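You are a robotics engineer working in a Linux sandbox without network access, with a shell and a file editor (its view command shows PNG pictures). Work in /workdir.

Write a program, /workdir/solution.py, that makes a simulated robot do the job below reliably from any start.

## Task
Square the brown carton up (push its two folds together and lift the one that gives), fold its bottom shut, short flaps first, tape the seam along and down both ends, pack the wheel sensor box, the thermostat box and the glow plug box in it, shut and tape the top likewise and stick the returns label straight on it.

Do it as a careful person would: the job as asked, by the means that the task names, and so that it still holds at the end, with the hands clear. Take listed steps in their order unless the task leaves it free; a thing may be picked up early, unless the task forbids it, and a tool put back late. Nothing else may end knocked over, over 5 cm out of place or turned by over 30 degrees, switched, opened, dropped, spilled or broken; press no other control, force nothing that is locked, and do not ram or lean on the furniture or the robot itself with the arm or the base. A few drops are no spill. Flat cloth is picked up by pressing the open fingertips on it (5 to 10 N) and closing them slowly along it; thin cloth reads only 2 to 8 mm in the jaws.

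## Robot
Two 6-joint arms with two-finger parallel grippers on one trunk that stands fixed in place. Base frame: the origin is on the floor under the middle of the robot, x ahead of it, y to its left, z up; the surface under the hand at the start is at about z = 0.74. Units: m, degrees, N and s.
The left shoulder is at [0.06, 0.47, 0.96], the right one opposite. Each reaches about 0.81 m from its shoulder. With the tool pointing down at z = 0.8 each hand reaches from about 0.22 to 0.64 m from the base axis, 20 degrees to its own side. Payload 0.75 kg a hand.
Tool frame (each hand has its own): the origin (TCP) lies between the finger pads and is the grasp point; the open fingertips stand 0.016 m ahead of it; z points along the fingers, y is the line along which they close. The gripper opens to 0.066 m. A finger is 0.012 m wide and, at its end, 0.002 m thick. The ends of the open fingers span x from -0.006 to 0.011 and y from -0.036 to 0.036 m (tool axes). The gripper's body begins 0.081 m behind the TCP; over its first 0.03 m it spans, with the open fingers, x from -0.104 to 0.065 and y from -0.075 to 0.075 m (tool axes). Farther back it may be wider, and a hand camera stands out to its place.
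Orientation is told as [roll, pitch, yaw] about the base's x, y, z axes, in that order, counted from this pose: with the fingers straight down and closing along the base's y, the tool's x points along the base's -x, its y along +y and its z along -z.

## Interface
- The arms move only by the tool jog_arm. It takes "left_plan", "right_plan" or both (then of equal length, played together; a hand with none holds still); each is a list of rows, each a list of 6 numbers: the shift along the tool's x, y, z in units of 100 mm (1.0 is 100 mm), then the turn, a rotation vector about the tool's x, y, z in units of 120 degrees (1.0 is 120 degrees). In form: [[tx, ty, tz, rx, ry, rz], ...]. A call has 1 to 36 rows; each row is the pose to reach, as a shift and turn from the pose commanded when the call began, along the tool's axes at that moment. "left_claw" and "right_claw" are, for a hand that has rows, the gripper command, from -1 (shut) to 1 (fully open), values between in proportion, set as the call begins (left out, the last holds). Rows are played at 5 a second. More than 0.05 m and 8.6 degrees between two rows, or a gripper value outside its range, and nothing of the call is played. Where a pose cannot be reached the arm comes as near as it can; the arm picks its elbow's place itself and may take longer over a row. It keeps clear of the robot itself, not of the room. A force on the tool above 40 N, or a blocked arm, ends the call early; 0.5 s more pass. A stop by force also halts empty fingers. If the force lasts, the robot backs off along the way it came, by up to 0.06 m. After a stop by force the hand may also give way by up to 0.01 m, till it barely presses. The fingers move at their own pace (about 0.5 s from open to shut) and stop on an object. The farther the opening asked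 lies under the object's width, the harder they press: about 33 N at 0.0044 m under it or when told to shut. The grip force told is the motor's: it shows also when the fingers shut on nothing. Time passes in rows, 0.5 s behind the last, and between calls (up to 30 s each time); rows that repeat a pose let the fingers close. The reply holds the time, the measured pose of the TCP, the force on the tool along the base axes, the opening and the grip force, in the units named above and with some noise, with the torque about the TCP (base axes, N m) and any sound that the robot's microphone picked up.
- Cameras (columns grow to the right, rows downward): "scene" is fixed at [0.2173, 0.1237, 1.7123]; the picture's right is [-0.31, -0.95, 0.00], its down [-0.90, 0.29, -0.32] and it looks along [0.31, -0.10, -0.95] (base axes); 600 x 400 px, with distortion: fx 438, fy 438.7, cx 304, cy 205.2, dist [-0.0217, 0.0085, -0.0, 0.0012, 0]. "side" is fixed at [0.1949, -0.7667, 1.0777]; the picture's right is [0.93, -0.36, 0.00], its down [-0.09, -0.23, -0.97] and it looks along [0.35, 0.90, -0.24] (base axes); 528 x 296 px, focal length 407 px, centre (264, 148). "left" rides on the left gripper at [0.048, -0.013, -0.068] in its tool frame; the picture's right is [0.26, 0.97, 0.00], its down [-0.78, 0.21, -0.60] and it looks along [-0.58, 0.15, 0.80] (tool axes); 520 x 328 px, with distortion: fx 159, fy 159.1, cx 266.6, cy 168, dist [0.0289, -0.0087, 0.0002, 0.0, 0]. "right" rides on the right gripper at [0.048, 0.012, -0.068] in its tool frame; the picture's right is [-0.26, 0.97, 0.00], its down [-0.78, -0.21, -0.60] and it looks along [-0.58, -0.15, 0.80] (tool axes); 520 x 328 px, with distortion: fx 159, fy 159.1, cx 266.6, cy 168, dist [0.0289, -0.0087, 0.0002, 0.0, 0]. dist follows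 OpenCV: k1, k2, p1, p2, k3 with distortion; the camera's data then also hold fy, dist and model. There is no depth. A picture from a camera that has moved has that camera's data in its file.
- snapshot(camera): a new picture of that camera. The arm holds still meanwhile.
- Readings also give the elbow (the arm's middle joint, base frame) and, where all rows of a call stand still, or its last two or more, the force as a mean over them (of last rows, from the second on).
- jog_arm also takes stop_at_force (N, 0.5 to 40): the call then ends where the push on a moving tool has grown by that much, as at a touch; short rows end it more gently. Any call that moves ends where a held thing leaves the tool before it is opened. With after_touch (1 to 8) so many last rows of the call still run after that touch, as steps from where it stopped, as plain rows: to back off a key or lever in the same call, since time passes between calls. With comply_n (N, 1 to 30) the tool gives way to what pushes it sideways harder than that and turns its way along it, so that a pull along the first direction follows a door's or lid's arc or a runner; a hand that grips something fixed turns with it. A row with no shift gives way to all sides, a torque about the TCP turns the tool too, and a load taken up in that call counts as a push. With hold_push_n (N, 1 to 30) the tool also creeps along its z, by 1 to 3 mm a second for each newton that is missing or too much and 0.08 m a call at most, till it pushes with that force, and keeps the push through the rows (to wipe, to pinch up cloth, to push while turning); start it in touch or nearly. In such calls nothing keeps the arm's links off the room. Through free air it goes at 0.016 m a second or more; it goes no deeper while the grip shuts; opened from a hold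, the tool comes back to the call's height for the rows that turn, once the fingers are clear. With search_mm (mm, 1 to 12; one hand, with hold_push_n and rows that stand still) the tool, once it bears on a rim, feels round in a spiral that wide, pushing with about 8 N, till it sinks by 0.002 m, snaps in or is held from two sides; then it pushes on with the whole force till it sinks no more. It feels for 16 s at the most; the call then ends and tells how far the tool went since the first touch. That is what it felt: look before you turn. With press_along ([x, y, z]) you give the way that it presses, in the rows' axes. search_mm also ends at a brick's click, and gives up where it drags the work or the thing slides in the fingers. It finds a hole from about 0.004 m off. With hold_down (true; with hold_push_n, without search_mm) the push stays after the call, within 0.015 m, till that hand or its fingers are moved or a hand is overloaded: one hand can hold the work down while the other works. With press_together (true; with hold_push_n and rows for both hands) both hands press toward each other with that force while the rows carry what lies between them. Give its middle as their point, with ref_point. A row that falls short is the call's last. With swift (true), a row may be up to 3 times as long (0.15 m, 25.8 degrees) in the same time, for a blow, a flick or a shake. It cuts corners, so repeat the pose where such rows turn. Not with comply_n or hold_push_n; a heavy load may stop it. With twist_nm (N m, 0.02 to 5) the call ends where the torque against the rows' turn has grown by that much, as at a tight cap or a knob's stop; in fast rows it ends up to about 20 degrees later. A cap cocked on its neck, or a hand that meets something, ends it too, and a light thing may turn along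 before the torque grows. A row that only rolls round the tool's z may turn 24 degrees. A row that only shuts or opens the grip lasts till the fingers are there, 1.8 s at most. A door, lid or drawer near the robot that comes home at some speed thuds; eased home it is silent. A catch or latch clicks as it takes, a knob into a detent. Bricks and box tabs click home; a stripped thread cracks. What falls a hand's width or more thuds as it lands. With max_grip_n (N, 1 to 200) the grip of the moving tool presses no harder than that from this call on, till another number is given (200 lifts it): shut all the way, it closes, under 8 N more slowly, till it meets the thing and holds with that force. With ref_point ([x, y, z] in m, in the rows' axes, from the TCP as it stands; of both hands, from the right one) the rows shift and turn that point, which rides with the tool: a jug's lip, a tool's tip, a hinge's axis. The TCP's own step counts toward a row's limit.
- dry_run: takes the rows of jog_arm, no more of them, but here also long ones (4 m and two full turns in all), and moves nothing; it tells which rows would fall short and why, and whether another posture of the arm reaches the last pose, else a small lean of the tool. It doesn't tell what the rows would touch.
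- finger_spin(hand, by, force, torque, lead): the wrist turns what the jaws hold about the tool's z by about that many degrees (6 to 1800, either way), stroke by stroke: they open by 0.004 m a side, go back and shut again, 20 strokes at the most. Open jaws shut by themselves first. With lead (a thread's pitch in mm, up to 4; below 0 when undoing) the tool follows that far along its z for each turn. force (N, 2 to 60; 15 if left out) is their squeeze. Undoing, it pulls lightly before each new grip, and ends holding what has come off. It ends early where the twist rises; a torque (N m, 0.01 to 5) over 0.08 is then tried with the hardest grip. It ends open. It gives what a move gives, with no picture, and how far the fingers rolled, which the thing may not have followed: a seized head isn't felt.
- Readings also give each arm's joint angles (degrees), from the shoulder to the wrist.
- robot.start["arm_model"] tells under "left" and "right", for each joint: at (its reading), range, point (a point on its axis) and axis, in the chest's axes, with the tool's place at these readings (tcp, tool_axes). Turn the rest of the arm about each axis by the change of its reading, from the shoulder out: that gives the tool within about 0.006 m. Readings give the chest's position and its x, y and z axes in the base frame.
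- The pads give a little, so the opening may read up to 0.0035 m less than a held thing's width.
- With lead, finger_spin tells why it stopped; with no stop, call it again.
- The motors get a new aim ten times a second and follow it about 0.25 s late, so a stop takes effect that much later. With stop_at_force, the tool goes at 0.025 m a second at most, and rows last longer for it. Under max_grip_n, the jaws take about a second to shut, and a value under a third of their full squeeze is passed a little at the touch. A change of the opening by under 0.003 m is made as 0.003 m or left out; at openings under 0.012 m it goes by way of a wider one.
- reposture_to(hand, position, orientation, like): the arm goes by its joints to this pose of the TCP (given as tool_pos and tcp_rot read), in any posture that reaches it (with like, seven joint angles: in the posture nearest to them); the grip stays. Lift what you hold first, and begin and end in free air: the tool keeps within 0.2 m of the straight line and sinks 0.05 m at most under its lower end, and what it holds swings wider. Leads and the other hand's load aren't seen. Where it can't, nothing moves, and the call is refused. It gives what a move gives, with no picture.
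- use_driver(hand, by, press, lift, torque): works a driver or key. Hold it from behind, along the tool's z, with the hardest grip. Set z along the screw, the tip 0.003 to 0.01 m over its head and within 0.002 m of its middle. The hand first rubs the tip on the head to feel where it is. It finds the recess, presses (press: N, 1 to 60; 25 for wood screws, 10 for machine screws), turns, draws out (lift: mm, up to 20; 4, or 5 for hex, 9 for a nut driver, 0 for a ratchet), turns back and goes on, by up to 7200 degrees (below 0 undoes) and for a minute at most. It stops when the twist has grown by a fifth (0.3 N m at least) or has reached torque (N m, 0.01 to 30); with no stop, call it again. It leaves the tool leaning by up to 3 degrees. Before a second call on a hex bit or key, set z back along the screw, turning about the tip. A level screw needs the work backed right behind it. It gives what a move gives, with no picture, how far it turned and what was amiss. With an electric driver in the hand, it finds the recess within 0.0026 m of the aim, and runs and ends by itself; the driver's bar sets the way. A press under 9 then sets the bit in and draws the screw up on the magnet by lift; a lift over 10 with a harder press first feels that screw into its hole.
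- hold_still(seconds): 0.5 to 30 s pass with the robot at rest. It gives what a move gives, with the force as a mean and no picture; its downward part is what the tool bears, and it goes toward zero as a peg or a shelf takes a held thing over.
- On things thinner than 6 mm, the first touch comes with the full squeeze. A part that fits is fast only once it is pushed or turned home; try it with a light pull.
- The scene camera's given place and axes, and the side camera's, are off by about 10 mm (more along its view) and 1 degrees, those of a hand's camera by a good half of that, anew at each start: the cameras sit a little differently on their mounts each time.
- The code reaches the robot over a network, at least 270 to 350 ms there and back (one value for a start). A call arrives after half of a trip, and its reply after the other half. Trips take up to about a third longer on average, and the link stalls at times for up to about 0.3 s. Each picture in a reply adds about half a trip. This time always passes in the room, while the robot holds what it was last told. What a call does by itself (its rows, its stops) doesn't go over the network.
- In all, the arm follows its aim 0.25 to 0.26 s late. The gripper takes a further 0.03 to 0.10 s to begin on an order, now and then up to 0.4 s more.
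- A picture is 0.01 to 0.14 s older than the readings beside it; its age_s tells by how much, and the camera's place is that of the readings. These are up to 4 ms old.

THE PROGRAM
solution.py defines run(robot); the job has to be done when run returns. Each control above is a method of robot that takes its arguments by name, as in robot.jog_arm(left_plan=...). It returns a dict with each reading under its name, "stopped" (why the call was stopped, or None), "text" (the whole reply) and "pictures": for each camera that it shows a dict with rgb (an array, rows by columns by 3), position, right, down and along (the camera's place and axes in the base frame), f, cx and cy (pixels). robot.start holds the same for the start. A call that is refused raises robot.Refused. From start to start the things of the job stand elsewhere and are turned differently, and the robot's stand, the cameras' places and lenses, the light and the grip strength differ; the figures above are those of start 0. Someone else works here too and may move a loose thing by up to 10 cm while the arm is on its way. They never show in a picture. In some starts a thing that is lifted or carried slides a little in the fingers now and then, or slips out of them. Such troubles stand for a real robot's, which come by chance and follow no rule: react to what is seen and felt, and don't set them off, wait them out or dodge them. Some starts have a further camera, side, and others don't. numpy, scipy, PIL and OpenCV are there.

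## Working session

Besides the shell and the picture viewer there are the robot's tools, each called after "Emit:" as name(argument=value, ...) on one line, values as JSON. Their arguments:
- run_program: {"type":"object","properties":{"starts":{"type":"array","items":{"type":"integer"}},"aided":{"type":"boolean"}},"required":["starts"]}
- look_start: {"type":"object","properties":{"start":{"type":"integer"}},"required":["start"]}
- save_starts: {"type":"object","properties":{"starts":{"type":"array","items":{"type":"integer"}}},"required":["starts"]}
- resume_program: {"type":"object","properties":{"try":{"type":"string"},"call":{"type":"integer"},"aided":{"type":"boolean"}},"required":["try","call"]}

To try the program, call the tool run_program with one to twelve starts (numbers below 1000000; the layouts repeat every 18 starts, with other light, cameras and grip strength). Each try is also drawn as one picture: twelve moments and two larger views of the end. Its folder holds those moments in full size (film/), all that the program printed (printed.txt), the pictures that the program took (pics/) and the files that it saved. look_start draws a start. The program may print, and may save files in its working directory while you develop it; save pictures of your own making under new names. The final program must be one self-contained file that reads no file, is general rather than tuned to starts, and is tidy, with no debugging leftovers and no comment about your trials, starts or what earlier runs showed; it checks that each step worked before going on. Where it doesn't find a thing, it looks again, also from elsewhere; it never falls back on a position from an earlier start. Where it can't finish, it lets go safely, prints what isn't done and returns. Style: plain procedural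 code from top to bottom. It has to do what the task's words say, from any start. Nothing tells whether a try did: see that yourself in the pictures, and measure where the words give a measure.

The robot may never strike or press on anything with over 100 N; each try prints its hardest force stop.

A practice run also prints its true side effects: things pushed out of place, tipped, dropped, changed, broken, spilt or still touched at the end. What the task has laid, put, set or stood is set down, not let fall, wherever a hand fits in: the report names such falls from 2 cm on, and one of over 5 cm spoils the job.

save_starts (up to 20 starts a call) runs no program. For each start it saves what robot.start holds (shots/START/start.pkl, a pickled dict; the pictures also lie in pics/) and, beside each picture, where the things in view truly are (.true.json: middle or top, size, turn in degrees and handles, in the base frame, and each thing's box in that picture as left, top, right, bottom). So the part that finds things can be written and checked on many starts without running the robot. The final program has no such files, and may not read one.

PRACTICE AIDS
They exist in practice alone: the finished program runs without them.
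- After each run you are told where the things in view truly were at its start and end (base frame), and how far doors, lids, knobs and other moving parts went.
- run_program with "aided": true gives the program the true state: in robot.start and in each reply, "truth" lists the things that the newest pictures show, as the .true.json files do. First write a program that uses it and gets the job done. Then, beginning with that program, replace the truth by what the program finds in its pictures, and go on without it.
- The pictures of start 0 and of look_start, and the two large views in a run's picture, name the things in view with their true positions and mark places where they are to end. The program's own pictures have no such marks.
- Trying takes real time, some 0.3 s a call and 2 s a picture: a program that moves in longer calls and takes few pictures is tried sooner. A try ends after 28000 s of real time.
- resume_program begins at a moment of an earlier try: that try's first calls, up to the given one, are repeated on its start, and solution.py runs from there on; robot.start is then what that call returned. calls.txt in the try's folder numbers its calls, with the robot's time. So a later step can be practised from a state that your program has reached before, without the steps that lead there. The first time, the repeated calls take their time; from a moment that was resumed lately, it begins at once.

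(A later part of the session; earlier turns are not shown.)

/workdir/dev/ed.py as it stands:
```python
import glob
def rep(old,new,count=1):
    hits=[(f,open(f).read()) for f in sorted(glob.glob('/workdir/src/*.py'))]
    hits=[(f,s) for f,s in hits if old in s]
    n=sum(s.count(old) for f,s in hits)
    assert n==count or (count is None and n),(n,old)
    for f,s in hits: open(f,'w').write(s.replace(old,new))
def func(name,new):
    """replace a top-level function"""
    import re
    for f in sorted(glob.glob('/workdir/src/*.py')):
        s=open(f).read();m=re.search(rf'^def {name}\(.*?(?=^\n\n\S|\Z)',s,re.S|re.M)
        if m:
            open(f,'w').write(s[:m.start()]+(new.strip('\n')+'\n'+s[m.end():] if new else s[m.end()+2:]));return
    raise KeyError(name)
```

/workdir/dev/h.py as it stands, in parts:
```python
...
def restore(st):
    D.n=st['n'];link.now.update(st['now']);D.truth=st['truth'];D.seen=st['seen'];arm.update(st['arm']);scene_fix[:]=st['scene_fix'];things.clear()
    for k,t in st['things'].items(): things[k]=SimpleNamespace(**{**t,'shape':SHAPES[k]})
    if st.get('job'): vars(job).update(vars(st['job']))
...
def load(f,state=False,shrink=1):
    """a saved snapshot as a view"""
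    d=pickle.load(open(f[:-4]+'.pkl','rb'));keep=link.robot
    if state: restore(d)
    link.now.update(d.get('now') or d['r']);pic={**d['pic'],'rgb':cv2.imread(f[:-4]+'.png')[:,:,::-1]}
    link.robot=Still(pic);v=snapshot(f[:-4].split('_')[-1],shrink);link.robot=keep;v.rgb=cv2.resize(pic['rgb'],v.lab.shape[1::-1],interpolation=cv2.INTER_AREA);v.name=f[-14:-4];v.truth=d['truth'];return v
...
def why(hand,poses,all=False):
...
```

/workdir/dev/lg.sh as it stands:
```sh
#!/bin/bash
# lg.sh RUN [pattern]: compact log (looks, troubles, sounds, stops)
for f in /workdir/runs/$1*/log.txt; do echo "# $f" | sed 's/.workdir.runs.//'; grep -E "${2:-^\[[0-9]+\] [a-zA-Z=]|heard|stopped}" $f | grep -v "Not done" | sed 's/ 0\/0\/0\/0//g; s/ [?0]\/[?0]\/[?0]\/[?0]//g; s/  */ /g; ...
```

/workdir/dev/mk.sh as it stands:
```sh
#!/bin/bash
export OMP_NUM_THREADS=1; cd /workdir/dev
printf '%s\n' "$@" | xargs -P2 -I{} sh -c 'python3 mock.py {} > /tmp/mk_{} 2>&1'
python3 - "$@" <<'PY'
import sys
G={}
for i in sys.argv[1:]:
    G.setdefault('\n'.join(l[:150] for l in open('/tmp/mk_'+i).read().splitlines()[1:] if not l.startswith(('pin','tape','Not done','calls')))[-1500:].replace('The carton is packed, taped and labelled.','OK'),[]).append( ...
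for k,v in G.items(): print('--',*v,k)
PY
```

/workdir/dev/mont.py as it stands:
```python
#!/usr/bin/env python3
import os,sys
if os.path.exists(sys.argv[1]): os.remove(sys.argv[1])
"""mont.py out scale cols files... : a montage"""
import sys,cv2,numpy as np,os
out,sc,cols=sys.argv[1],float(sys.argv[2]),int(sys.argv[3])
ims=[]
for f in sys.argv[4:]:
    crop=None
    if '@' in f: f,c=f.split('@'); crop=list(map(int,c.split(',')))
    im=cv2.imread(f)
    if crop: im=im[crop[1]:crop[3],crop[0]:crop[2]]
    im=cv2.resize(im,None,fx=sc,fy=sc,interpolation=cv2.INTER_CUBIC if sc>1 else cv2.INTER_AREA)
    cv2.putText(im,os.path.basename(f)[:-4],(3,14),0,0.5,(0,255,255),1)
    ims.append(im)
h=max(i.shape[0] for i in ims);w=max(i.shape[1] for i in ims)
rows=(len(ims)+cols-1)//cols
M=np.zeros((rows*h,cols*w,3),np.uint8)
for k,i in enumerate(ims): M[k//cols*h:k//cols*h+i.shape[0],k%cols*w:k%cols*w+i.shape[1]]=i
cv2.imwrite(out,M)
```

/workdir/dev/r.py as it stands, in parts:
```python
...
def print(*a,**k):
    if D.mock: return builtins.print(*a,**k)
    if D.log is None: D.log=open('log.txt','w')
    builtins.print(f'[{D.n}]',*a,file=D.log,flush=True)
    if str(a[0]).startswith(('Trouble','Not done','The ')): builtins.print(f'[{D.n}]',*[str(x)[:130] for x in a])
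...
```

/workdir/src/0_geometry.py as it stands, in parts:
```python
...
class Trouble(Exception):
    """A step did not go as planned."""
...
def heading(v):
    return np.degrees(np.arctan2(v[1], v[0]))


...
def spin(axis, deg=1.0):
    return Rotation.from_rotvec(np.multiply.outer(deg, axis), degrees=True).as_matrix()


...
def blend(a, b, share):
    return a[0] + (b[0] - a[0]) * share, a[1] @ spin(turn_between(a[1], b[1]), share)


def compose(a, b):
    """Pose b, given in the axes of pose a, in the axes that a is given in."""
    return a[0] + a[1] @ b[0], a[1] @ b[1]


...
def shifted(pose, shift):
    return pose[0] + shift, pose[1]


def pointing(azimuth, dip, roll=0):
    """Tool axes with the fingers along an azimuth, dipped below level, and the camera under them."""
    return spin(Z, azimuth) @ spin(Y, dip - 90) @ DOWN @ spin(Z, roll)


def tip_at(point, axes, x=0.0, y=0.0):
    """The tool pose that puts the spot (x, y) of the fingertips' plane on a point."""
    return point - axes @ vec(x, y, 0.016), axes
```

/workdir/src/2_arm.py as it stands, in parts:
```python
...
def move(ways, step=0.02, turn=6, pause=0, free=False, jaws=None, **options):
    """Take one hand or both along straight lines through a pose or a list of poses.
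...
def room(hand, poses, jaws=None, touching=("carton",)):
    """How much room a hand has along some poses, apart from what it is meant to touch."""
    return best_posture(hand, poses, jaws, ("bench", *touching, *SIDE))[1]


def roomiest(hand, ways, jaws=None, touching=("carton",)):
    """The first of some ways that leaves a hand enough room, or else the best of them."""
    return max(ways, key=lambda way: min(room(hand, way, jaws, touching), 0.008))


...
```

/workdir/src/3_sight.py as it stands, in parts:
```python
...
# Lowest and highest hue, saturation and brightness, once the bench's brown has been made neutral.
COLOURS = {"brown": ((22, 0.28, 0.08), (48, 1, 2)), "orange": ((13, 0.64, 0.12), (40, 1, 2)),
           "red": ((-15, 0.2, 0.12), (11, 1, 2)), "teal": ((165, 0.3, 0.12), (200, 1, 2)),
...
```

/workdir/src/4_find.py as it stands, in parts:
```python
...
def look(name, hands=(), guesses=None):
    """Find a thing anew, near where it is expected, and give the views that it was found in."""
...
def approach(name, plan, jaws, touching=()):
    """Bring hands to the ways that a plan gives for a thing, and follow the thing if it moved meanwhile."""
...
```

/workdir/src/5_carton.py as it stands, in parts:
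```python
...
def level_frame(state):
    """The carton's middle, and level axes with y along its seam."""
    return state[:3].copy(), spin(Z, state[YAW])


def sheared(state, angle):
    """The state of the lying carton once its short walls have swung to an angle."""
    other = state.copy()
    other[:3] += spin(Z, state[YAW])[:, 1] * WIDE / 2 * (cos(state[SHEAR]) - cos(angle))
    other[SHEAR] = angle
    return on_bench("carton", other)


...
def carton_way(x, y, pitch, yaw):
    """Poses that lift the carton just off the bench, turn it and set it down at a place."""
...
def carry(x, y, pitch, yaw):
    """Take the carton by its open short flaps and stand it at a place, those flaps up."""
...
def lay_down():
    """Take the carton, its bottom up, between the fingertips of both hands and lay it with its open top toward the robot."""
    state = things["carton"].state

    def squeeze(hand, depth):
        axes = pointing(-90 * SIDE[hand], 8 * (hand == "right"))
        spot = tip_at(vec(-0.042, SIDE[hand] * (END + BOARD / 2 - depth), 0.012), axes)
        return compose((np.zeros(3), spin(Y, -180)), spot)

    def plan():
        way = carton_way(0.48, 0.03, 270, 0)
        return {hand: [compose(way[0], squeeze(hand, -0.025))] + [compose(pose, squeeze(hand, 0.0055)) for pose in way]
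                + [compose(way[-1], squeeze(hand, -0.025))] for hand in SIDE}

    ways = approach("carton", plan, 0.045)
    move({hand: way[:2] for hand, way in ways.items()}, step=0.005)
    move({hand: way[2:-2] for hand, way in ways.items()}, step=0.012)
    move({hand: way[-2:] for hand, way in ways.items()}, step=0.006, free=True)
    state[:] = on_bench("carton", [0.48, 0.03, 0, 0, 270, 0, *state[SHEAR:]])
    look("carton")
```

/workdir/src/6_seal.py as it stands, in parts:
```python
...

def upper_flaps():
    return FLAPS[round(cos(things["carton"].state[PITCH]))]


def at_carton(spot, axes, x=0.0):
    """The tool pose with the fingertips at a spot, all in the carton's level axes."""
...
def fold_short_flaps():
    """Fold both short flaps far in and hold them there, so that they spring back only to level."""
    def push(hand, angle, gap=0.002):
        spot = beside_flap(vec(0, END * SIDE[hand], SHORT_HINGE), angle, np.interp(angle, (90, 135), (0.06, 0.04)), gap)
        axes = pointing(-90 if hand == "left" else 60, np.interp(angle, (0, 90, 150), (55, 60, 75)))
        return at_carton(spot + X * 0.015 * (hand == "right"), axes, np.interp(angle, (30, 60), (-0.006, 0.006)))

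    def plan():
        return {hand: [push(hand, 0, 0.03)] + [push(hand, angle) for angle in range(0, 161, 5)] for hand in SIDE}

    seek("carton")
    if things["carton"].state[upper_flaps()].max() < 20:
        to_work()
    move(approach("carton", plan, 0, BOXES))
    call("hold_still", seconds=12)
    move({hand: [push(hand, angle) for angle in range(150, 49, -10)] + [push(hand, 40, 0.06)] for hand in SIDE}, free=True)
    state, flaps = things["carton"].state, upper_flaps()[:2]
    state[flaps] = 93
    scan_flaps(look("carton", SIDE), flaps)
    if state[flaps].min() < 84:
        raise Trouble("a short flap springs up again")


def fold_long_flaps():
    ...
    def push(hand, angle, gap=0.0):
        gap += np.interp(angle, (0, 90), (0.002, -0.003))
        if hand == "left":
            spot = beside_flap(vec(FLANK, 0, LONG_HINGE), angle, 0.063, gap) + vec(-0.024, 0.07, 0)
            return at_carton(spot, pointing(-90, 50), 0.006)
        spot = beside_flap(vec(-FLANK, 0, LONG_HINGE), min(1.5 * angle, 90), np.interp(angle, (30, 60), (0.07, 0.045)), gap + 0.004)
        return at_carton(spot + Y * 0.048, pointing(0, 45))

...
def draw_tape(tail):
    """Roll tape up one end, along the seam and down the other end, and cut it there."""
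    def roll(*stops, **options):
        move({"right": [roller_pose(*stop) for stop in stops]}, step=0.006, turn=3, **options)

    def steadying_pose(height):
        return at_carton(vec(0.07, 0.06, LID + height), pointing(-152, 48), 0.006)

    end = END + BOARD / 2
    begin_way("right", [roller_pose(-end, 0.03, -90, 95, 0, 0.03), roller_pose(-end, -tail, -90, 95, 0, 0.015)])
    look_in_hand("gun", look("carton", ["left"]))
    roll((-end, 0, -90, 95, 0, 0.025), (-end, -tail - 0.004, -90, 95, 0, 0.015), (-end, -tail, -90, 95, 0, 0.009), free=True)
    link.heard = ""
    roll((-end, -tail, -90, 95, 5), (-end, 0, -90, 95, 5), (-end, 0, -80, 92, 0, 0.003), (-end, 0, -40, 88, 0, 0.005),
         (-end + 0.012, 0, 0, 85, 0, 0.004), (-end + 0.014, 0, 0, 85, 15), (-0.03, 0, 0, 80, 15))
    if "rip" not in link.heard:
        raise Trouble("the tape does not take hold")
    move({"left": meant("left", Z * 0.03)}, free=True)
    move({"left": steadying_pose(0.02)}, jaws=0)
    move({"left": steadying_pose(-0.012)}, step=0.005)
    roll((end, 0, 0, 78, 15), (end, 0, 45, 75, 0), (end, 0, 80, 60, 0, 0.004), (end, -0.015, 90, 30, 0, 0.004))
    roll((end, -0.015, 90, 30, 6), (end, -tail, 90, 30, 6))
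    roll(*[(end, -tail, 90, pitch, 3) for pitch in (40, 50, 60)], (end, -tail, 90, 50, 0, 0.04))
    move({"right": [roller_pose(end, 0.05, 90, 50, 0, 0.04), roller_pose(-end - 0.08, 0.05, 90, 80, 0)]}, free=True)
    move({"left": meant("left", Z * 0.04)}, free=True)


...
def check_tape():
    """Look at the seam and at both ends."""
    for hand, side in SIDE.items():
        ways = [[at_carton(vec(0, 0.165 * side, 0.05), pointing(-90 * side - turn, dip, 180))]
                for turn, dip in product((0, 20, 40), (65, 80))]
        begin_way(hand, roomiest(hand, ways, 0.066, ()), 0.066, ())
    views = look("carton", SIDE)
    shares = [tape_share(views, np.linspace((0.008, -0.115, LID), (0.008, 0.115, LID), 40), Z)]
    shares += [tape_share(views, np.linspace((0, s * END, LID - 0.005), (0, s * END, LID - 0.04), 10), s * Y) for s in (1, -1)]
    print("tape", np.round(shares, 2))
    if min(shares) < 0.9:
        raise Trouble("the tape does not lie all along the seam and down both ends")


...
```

```bash
cd /workdir && dev/lg.sh 072
```

```text
# 072_start0/log.txt
[133] carton slr 0.66 (434,-47,877) 0 180 40 88 94/90/0/-2 2/0/-1/0 | true (438,-48,876) 0 180 41 88 98/98/-1/0 1/?/1/1
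[140] gun sr 0.87 (621,-404,769) 83 | true-est (5,-0,0) yaw -1 tilt 0
[149] carton sl 0.84 (434,-60,877) 0 180 48 88 90/90/90/90 2/0/0/0 | true (440,-62,875) 0 179 48 88 93/90/90/90 1/?/-3/15
[150] in hand gun (4,-0,1) (-0,-1,-0) (584,-218,1088) -37 | true-est (3,1,0) yaw -5 tilt 89
[152] . seal:188>draw_tape:146>roll:136 rF=(8,3,-0) o=21.7 heard: rip, rip, rip
[153] . seal:188>draw_tape:146>roll:136 rF=(8,4,-0) o=21.7 heard: rip, rip
[157] . seal:188>draw_tape:153>roll:136 rF=(-2,-9,-4) o=21.7 heard: rip, rip, rip, rip
[159] . seal:188>draw_tape:154>roll:136 rF=(-3,4,0) o=22.0 heard: rip
[160] . seal:188>draw_tape:155>roll:136 rF=(0,-8,-2) o=22.0 heard: snap
[171] gun sr 0.84 (621,-408,769) 82 | true-est (4,0,0) yaw -0 tilt 0
[178] carton slr 0.79 (443,-58,877) 0 180 49 88 90/90/90/90 1/0/0/0 | true (448,-58,876) 0 180 49 88 93/90/90/90 1/0/0/?
[178] tape [1. 1. 0.7]
[178] raised at seal:190>check_tape:180
[178] Trouble while shutting and taping the bottom: the tape does not lie all along the seam and down both ends.
```

```bash
cd /workdir/dev && python3 mont.py ../v/a.png 1 2 ../runs/072_start0/s176_scene.png@120,0,600,328 ../runs/072_start0/s177_left.png ../runs/072_start0/s178_right.png ../runs/072_start0/s133_right.png; grep "^\[1[23][0-9]\]  " ../runs/072_start0/log.txt | cut -c1-130 | head -9
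```

```text
[127]   . seal:186>fold_long_flaps:59>set_jaws:332 lF=(6,-7,1) o=48.1
[128]   . seal:186>fold_long_flaps:60>set_jaws:332 rF=(-12,-4,-4) o=0.0
[129]   . seal:186>fold_long_flaps:61>approach:103>travel:325>swing:167 lF=(-6,5,-2) o=48.1
[130]   . seal:186>fold_long_flaps:61>approach:103>travel:325>swing:167 rF=(4,7,2) o=0.0
[134]   . seal:186>fold_long_flaps:61 lF=(2,-1,9) o=48.4 rF=(0,1,8) o=0.0
[135]   . seal:186>fold_long_flaps:63 lF=(2,0,10) o=48.1
[136]   . seal:186>fold_long_flaps:64 rF=(4,8,-0) o=0.0
[137]   . seal:187>take_gun:92>approach:103>set_jaws:332 rF=(2,6,0) o=49.6
[138]   . seal:187>take_gun:92>approach:103>travel:325>swing:167 rF=(-13,-3,0) o=49.6
```

View /workdir/v/a.png

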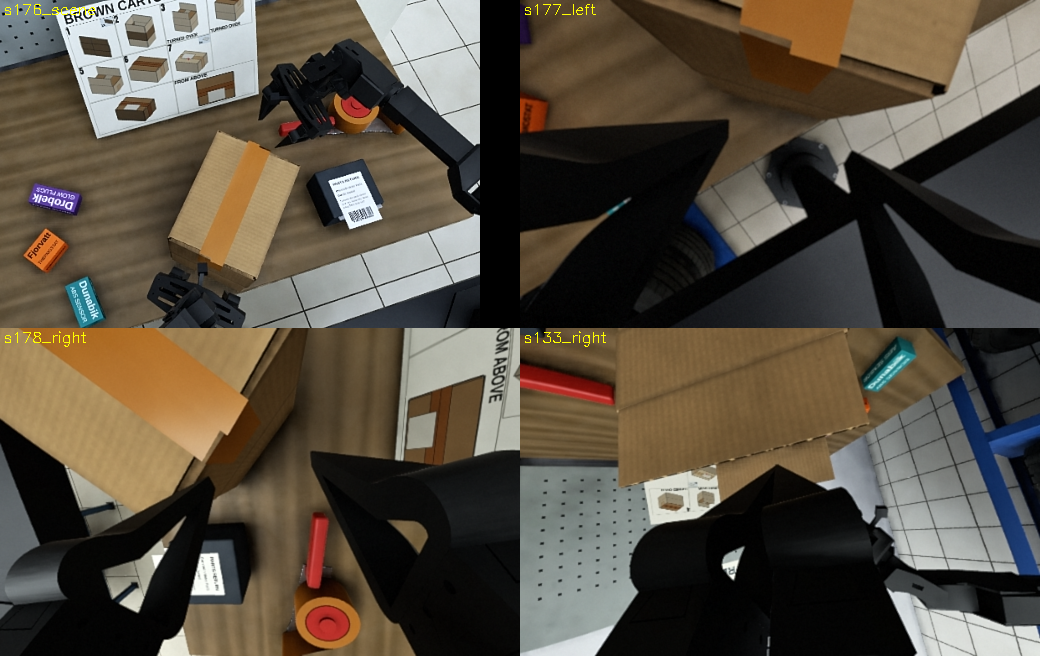

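```bash
cd /workdir/dev && python3 - <<'EOF'
from ed import *
rep("spot + Y * 0.048","spot + Y * 0.07")
rep("vec(0, 0.165 * side, 0.05), pointing(-90 * side - turn, dip, 180))","vec(0, 0.155 * side, 0.05), pointing(-90 * side - turn, dip))")
rep("product((0, 20, 40), (65, 80))","product((0, 15, -15), (80, 65, 95))")
rep('"orange": ((13, 0.64, 0.12)','"orange": ((13, 0.64, 0.07)')
EOF
./mk.sh 0
```

```text
-- 0 OK
   seal:186>fold_long_flaps:61 other left -0.001
   seal:186>fold_long_flaps:61 other right -0.001
   seal:186>fold_long_flaps:63 other left -0.003
   seal:186>fold_long_flaps:64 other right -0.005
```

Emit:
resume_program(try="071_start0", call=126, aided=true)

```text
start 0: the program ran to its end; ended at 502 s after 58 calls; force stops 0; side effects: none; picture: runs/073_start0/film.png
truly, at the start (base frame, m): brown carton middle [0.48, 0.065, 0.742], turned -90.0 degrees; wheel sensor box middle [0.374, 0.247, 0.758], turned -176.0 degrees; brown carton inside top [0.435, 0.065, 0.828], turned -90.0 degrees; thermostat box middle [0.511, 0.342, 0.76], turned -53.0 degrees; glow plug box middle [0.623, 0.282, 0.754], turned 59.0 degrees; returns label middle [0.405, -0.33, 0.815], turned -90.0 degrees; brown carton back bottom flap middle [0.386, -0.105, 0.752], turned to 0.0 degrees (shut 90.0, open 0.0); brown carton right bottom flap middle [0.39, -0.14, 0.745], turned to -0.0 degrees (shut 90.0, open 0.0); brown carton front bottom flap middle [0.386, 0.065, 0.742], turned to 0.0 degrees (shut 90.0, open 0.0); brown carton back wall middle [0.48, -0.105, 0.752], turned to 178.0 degrees (shut 90.0, open 0.0); brown carton left bottom flap middle [0.39, 0.1, 0.749], turned to 0.0 degrees (shut 90.0, open 0.0); brown carton left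 wall middle [0.48, 0.1, 0.749], turned to 2.0 degrees (shut 90.0, open 0.0); brown carton back top flap middle [0.574, -0.105, 0.752], turned to 0.0 degrees (shut 90.0, open 0.0); brown carton right top flap middle [0.57, -0.14, 0.745], turned to -0.0 degrees (shut 90.0, open 0.0); brown carton front top flap middle [0.574, 0.065, 0.742], turned to 0.0 degrees (shut 90.0, open 0.0); brown carton left top flap middle [0.57, 0.1, 0.749], turned to 0.0 degrees (shut 90.0, open 0.0)
truly, at the end (base frame, m): brown carton middle [0.367, -0.112, 0.876], turned -49.0 degrees; wheel sensor box middle [0.376, 0.286, 0.758], turned -173.0 degrees; brown carton inside top [0.432, -0.054, 0.921], turned -49.0 degrees; thermostat box middle [0.511, 0.342, 0.76], turned -53.0 degrees; glow plug box middle [0.625, 0.299, 0.754], turned 59.0 degrees; returns label middle [0.405, -0.33, 0.815], turned -90.0 degrees; brown carton right wall middle [0.514, -0.148, 0.876], turned to 87.7 degrees (shut 90.0, open 0.0); brown carton right bottom flap middle [0.487, -0.115, 0.921], turned to 92.8 degrees (shut 90.0, open 0.0); brown carton left wall middle [0.354, 0.035, 0.876], turned to 87.7 degrees (shut 90.0, open 0.0); brown carton left bottom flap middle [0.381, 0.001, 0.921], turned to 93.4 degrees (shut 90.0, open 0.0); brown carton left top flap middle [0.354, 0.034, 0.787], turned to 1.2 degrees (shut 90.0, open 0.0); brown carton front bottom flap middle [0.399, -0.083, 0.927], turned to 90.3 degrees (shut 90.0, open 0.0); brown carton back bottom flap middle [0.469, -0.03, 0.927], turned to 90.3 degrees (shut 90.0, open 0.0); brown carton right top flap middle [0.514, -0.148, 0.787], turned to 0.0 degrees (shut 90.0, open 0.0); brown carton back wall middle [0.501, -0.002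, 0.876], turned to 92.3 degrees (shut 90.0, open 0.0); brown carton front top flap middle [0.367, -0.111, 0.783], turned to 1.4 degrees (shut 90.0, open 0.0)
truly, parts that move: brown carton back bottom flap turns from 90 (shut) to 0 (open) degrees: 0 at the start, -1.2 to 90.4 on the way, 90.3 at the end; brown carton right bottom flap turns from 90 (shut) to 0 (open) degrees: -0 at the start, -0 to 97.6 on the way, 92.8 at the end; brown carton front bottom flap turns from 90 (shut) to 0 (open) degrees: 0 at the start, -0.4 to 90.4 on the way, 90.3 at the end; brown carton back wall turns from 90 (shut) to 0 (open) degrees: 178 at the start, 92.3 to 178 on the way, 92.3 at the end; brown carton left bottom flap turns from 90 (shut) to 0 (open) degrees: 0 at the start, 0 to 97.5 on the way, 93.4 at the end; brown carton left wall turns from 90 (shut) to 0 (open) degrees: 2 at the start, 2 to 87.7 on the way, 87.7 at the end; brown carton back top flap turns from 90 (shut) to 0 (open) degrees: 0 at the start, -3.8 to 0.5 on the way, -2.2 at the end; brown carton right top flap turns from 90 (shut) to 0 (open) degrees: -0 at the start, -0 to -0 on the way, 0 at the end
[183] Trouble while turning the carton over: the right hand has no room or reach for its work.
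[184] Not done: turning the carton over, packing the wheel sensor box, packing the glow plug box, packing the thermostat box, folding the top's sh
```

```bash
cd /workdir && dev/lg.sh 073 | grep -v "rip$"
```

```text
# 073_start0/log.txt
[133] carton slr 0.66 (434,-47,877) 0 180 40 88 94/90/-1/-2 2/-1/0/0 | true (438,-48,876) 0 180 41 88 98/98/-1/0 1/?/1/1
[140] gun sr 0.86 (621,-404,769) 83 | true-est (5,-0,0) yaw -1 tilt 0
[149] carton sl 0.85 (420,-59,877) 0 180 39 88 90/90/90/90 2/-1/0/0 | true (426,-60,875) 0 179 40 88 95/95/90/90 1/?/-2/13
[150] in hand gun (-1,-0,-2) (-0,-0,-0) (580,-217,1092) -37 | true-est (3,0,-0) yaw 1 tilt 89
[161] . seal:188>draw_tape:156 rF=(-7,-3,-4) o=22.0 heard: snap
[171] gun sr 0.86 (618,-404,769) 83 | true-est (4,-0,0) yaw -1 tilt 0
[178] carton slr 0.81 (430,-56,877) 0 180 41 88 90/90/90/90 1/0/1/-1 | true (434,-57,876) 0 180 41 88 93/93/90/90 1/0/?/1
[178] tape [1. 1. 1.]
[178] == cp 5 t=482
[179] carton s 0.87 (428,-55,877) 0 180 41 87 90/90/90/90 1/0/1/-1 | true (434,-57,876) 0 180 41 88 93/93/90/90 1/0/?/1
[183] NO POSTURE right -inf
[183] raised at turn_over:16>lay_down:199>approach:103
[183] Trouble while turning the carton over: the right hand has no room or reach for its work.
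```

```bash
cd /workdir/dev && python3 mont.py ../v/a.png .8 2 ../runs/073_start0/s177_left.png ../runs/073_start0/s178_right.png; cat > /tmp/a.py <<'EOF'
exec(open('/workdir/dev/h.py').read())
restore(pickle.load(open('/workdir/runs/073_start0/cp_5.pkl','rb')))
def squeeze(hand, depth,dip,roll):
    axes = pointing(-90 * SIDE[hand], dip,roll)
    spot = tip_at(vec(-0.042, SIDE[hand] * (END + BOARD / 2 - depth), 0.012), axes)
    return compose((np.zeros(3), spin(Y, -180)), spot)
way = carton_way(0.48, 0.03, 270, 0)
for hand in SIDE:
  for dip,roll in((8*(hand=='right'),0),):
    print(hand,dip,roll);why(hand,[compose(way[0], squeeze(hand, -0.025,dip,roll))] + [compose(pose, squeeze(hand, 0.0055,dip,roll)) for pose in way[::2]]+ [compose(way[-1], squeeze(hand, -0.025,dip,roll))],True)
EOF
python3 /tmp/a.py
```

```text
left 0 0
   0 (290,40,889) (71,34,131,-157,75,174) trunk0 0.01
   1 (310,17,889) (69,35,124,-159,71,173) trunk0 0.015
   2 (322,46,923) (60,27,132,-175,68,188) trunk0 0.055
   3 (364,102,948) (38,21,133,-214,68,224) wheel sensor box0 0.115
   4 (420,147,950) (20,27,119,-247,75,261) wheel sensor box0 0.106
   5 (464,164,929) (15,37,104,-258,81,288) wheel sensor box0 0.091
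   6 (492,164,886) (14,47,95,-259,82,307) thermostat box0 0.048
   7 (492,195,871) (10,48,96,-262,84,305) thermostat box0 0.028
right 8 0
   0 (507,-208,891) (11,70,37,72,116,-114) gun2 0.056
   1 (487,-185,891) (14,65,48,71,112,-118) feeder0 0.049
   2 (474,-175,925) (14,54,62,73,105,-110) feeder0 0.06
   3 (460,-149,950) (16,44,79,80,93,-93) feeder0 0.086
   4 (453,-119,952) (20,38,91,90,82,-79) feeder0 0.103
   5 (466,-104,929) (21,42,91,97,78,-63) feeder0 0.079
   6 (494,-104,886) (20,53,81,98,81,-44) feeder0 0.039
   7 (494,-135,871) (17,54,83,96,84,-47) feeder0 0.016
```

View /workdir/v/a.png

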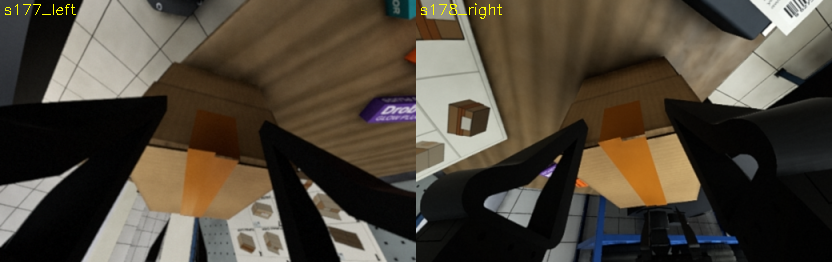

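```bash
cd /workdir/dev && python3 - <<'EOF'
from ed import *
rep("min(1.5 * angle, 90), np.interp(angle, (30, 60), (0.07, 0.045)), gap + 0.004)","np.interp(angle, (0, 20, 55), (0, 20, 90)),\n                           np.interp(angle, (30, 55), (0.063, 0.04)), gap + 0.004)")
rep("(end, -tail, 90, pitch, 3) for pitch in (40, 50, 60)], (end, -tail, 90, 50, 0, 0.04)","(end, -tail, 90, pitch, 4) for pitch in (40, 50, 65)], (end, -tail, 90, 55, 0, 0.04)")
func('to_work','''
def shove(x, y, yaw):
    """Slide the standing carton to a place, two opposite corners of it between the open jaws."""
    state = things["carton"].state
    dips = (50, 65, 35) if state[upper_flaps()].min() > 45 else (33,)

    def shoving_way(hand, diagonal, dip):
        out = vec(diagonal, 1, 0) * SIDE[hand]
        at = tip_at(out * vec(FLANK - 0.022, END - 0.022, 0) + Z * 0.03, pointing(heading(-out), dip), -0.006)
        near = [shifted(at, out * 0.02 + Z * 0.04), shifted(at, out * 0.015)]
        start, end = level_frame(state), (vec(x, y, state[2]), spin(Z, yaw))
        return [*[compose(start, pose) for pose in near], *[compose(blend(start, end, k / 4), at) for k in range(5)],
                *[compose(end, pose) for pose in near[::-1]]]

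    def plan():
        options = [{hand: roomiest(hand, [shoving_way(hand, diagonal, dip) for dip in dips], 0.066) for hand in SIDE}
                   for diagonal in (1, -1)]
        return max(options, key=lambda ways: min(0, *[room(hand, way, 0.066) for hand, way in ways.items()]))

    move(approach("carton", plan, 0.066), step=0.008, turn=3, free=True)
    state[[0, 1, YAW]] = x, y, yaw
    look("carton", SIDE)


def to_work():
    state = things["carton"].state
    for _ in range(3):
        if norm(state[:2] - WORK[:2]) < 0.02 and abs(state[YAW] - WORK[2]) < 6:
            return
        if state[upper_flaps()].max() < 20:
            carry(*WORK[:2], state[PITCH], WORK[2])
        else:
            shove(*WORK)
    raise Trouble("the carton does not get to the working place")
''')
func('upper_flaps','')
rep('''def sheared(state''','''def upper_flaps():
    return FLAPS[round(cos(things["carton"].state[PITCH]))]


def sheared(state''')
rep('''    if things["carton"].state[upper_flaps()].max() < 20:
        to_work()
''','''    to_work()
''')
rep('''    ways = approach("carton", plan, 0.045)''','''    shove(0.43, 0, 15)
    ways = approach("carton", plan, 0.045)''')
s=open('mock.py').read().replace("QUIET=","QUIET=('fold_long','other'),");open('mock.py','w').write(s)
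s=open('lg.sh').read().replace("[a-zA-Z=]|","[a-zA-Z=]|^\\[[0-9]+\\]    [0-9]|");open('lg.sh','w').write(s)
EOF
./mk.sh 0 11
```

```text
-- 0 11 OK
```

Emit:
resume_program(try="071_start0", call=126, aided=true)

```text
start 0: the program ran to its end; ended at 680 s after 131 calls; force stops 0; side effects: none; picture: runs/074_start0/film.png
truly, at the start (base frame, m): brown carton middle [0.48, 0.065, 0.742], turned -90.0 degrees; wheel sensor box middle [0.374, 0.247, 0.758], turned -176.0 degrees; brown carton inside top [0.435, 0.065, 0.828], turned -90.0 degrees; thermostat box middle [0.511, 0.342, 0.76], turned -53.0 degrees; glow plug box middle [0.623, 0.282, 0.754], turned 59.0 degrees; returns label middle [0.405, -0.33, 0.815], turned -90.0 degrees; brown carton back bottom flap middle [0.386, -0.105, 0.752], turned to 0.0 degrees (shut 90.0, open 0.0); brown carton right bottom flap middle [0.39, -0.14, 0.745], turned to -0.0 degrees (shut 90.0, open 0.0); brown carton front bottom flap middle [0.386, 0.065, 0.742], turned to 0.0 degrees (shut 90.0, open 0.0); brown carton back wall middle [0.48, -0.105, 0.752], turned to 178.0 degrees (shut 90.0, open 0.0); brown carton left bottom flap middle [0.39, 0.1, 0.749], turned to 0.0 degrees (shut 90.0, open 0.0); brown carton left wall middle [0.48, 0.1, 0.749], turned to 2.0 degrees (shut 90.0, open 0.0); brown carton back top flap middle [0.574, -0.105, 0.752], turned to 0.0 degrees (shut 90.0, open 0.0); brown carton right top flap middle [0.57, -0.14, 0.745], turned to -0.0 degrees (shut 90.0, open 0.0); brown carton front top flap middle [0.574, 0.065, 0.742], turned to 0.0 degrees (shut 90.0, open 0.0); brown carton left top flap middle [0.57, 0.1, 0.749], turned to 0.0 degrees (shut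 90.0, open 0.0)
truly, at the end (base frame, m): brown carton middle [0.508, 0.005, 0.792], turned -54.0 degrees; wheel sensor box middle [0.41, -0.072, 0.765], turned 129.0 degrees; brown carton inside top [0.438, -0.046, 0.748], turned -54.0 degrees; thermostat box middle [0.511, 0.342, 0.76], turned -53.0 degrees; glow plug box middle [0.625, 0.299, 0.754], turned 59.0 degrees; returns label middle [0.405, -0.33, 0.815], turned -90.0 degrees; brown carton back top flap middle [0.372, -0.102, 0.886], turned to 0.8 degrees (shut 90.0, open 0.0); brown carton front top flap middle [0.507, 0.005, 0.886], turned to 1.0 degrees (shut 90.0, open 0.0); brown carton left top flap middle [0.368, 0.049, 0.882], turned to 0.9 degrees (shut 90.0, open 0.0); brown carton right top flap middle [0.512, -0.147, 0.882], turned to 0.1 degrees (shut 90.0, open 0.0); brown carton back wall middle [0.372, -0.102, 0.792], turned to 92.2 degrees (shut 90.0, open 0.0); brown carton left wall middle [0.368, 0.05, 0.792], turned to 87.8 degrees (shut 90.0, open 0.0); brown carton right wall middle [0.512, -0.147, 0.792], turned to 87.8 degrees (shut 90.0, open 0.0); brown carton back bottom flap middle [0.406, -0.077, 0.742], turned to 90.2 degrees (shut 90.0, open 0.0); brown carton left bottom flap middle [0.394, 0.016, 0.746], turned to 90.0 degrees (shut 90.0, open 0.0); brown carton front bottom flap middle [0.473, -0.02, 0.742], turned to 90.2 degrees (shut 90.0, open 0.0)
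truly, parts that move: brown carton back bottom flap turns from 90 (shut) to 0 (open) degrees: 0 at the start, -1.2 to 90.4 on the way, 90.2 at the end; brown carton right bottom flap turns from 90 (shut) to 0 (open) degrees: -0 at the start, -0 to 97.6 on the way, 90 at the end; brown carton front bottom flap turns from 90 (shut) to 0 (open) degrees: 0 at the start, -0.4 to 90.4 on the way, 90.2 at the end; brown carton back wall turns from 90 (shut) to 0 (open) degrees: 178 at the start, 92.2 to 178 on the way, 92.2 at the end; brown carton left bottom flap turns from 90 (shut) to 0 (open) degrees: 0 at the start, 0 to 97.5 on the way, 90 at the end; brown carton left wall turns from 90 (shut) to 0 (open) degrees: 2 at the start, 2 to 87.8 on the way, 87.8 at the end; brown carton back top flap turns from 90 (shut) to 0 (open) degrees: 0 at the start, -3.9 to 0.8 on the way, 0.8 at the end; brown carton right top flap turns from 90 (shut) to 0 (open) degrees: -0 at the start, -0 to 1 on the way, 0.1 at the end
[256] Trouble while packing the wheel sensor box: the wheel sensor box is not seen where it should be.
[257] Not done: packing the wheel sensor box, packing the glow plug box, packing the thermostat box, folding the top's short flaps, shutting and t
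```

```bash
cd /workdir && dev/lg.sh 074 | grep -v "rip$"
```

```text
# 074_start0/log.txt
[133] carton slr 0.66 (434,-47,877) 0 180 40 88 94/90/0/-2 2/0/0/0 | true (438,-48,876) 0 180 41 88 98/98/-1/0 1/?/1/1
[140] gun sr 0.87 (621,-404,769) 82 | true-est (5,-0,0) yaw -0 tilt 0
[149] carton sl 0.85 (420,-59,877) 0 180 40 88 90/90/90/90 2/0/0/0 | true (426,-60,876) 0 179 41 88 94/94/90/90 1/?/-3/12
[150] in hand gun (-2,-0,-1) (-0,-1,-0) (579,-216,1094) -36 | true-est (3,-0,-1) yaw 0 tilt 89
[160] . seal:184>draw_tape:151>roll:132 rF=(0,-7,-2) o=22.0 heard: snap
[171] gun sr 0.86 (619,-400,769) 83 | true-est (4,-0,0) yaw -1 tilt 0
[178] carton slr 0.81 (430,-56,877) 0 180 41 88 90/90/90/90 1/0/2/-1 | true (434,-56,876) 0 180 41 88 93/92/90/90 1/0/?/2
[178] tape [1. 1. 1.]
[178] == cp 5 t=483
[179] carton s 0.87 (428,-55,877) 0 180 41 87 90/90/90/90 1/0/2/-1 | true (434,-56,876) 0 180 41 88 93/92/90/90 1/0/?/2
[184] carton slr 0.80 (429,-56,877) 0 180 41 88 90/90/90/90 1/0/1/1 | true (434,-56,876) 0 180 41 88 93/92/90/90 1/0/?/?
[188] carton slr 0.79 (424,-3,877) 0 180 20 88 90/90/90/90 1/0/1/1 | true (429,-4,876) 0 180 20 88 93/92/90/90 1/0/?/1
[197] carton slr 0.77 (425,-3,877) 0 180 20 88 90/90/90/90 1/0/1/0 | true (429,-4,876) 0 180 20 88 93/92/90/90 1/0/?/1
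[201] carton s 0.89 (482,28,829) 0 270 0 88 90/90/90/90 3/0/1/0 | true (487,27,828) 0 270 -1 88 ?/90/90/90 1/0/1/1
[212] carton slr 0.82 (482,28,829) 0 270 0 88 90/90/90/90 3/0/1/0 | true (487,27,828) 0 270 -1 88 91/90/90/90 1/0/1/1
[221] carton slr 0.76 (410,-2,792) 0 360 -1 88 90/90/90/90 2/1/0/0 | true (415,-3,792) 0 360 -1 88 90/90/90/? 1/1/1/1
[228] carton slr 0.78 (410,-3,792) 0 360 -1 88 90/90/90/90 1/1/0/0 | true (415,-3,792) 0 360 -1 88 90/90/?/90 1/1/1/1
[237] carton slr 0.73 (435,-48,792) 0 360 36 87 90/90/90/90 1/0/0/0 | true (440,-48,792) 0 360 36 88 90/90/90/90 1/0/1/1
[237] == cp 6 t=630
[238] carton s 0.77 (434,-48,792) 0 360 36 87 90/90/90/90 1/0/0/1 | true (440,-48,792) 0 360 36 88 90/90/90/90 1/0/1/1
[240] wheel sensor s 0.85 (371,288,758) 7 | true-est (5,-2,0) yaw -0 tilt 0
[244] wheel sensor ls 0.85 (371,288,758) 7 | true-est (5,-2,0) yaw -0 tilt 0
[250] carton sl 0.78 (434,-47,792) 0 360 36 87 90/90/90/90 1/0/0/1 | true (440,-48,792) 0 360 36 88 90/90/90/90 1/0/1/1
[251] in hand wheel sensor (0,1,0) (0,0,0) (377,-25,978) -54 | true-est (5,-2,-1) yaw 1 tilt 17
[256] wheel sensor ls FAIL (408,-66,765) -54 | true-est (2,-6,-0) yaw 3 tilt 0
[256] wheel sensor sl FAIL (408,-66,765) -54 | true-est (2,-6,-0) yaw 3 tilt 0
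[256] raised at pack:113>look:55
[256] Trouble while packing the wheel sensor: the wheel sensor box is not seen where it should be.
```

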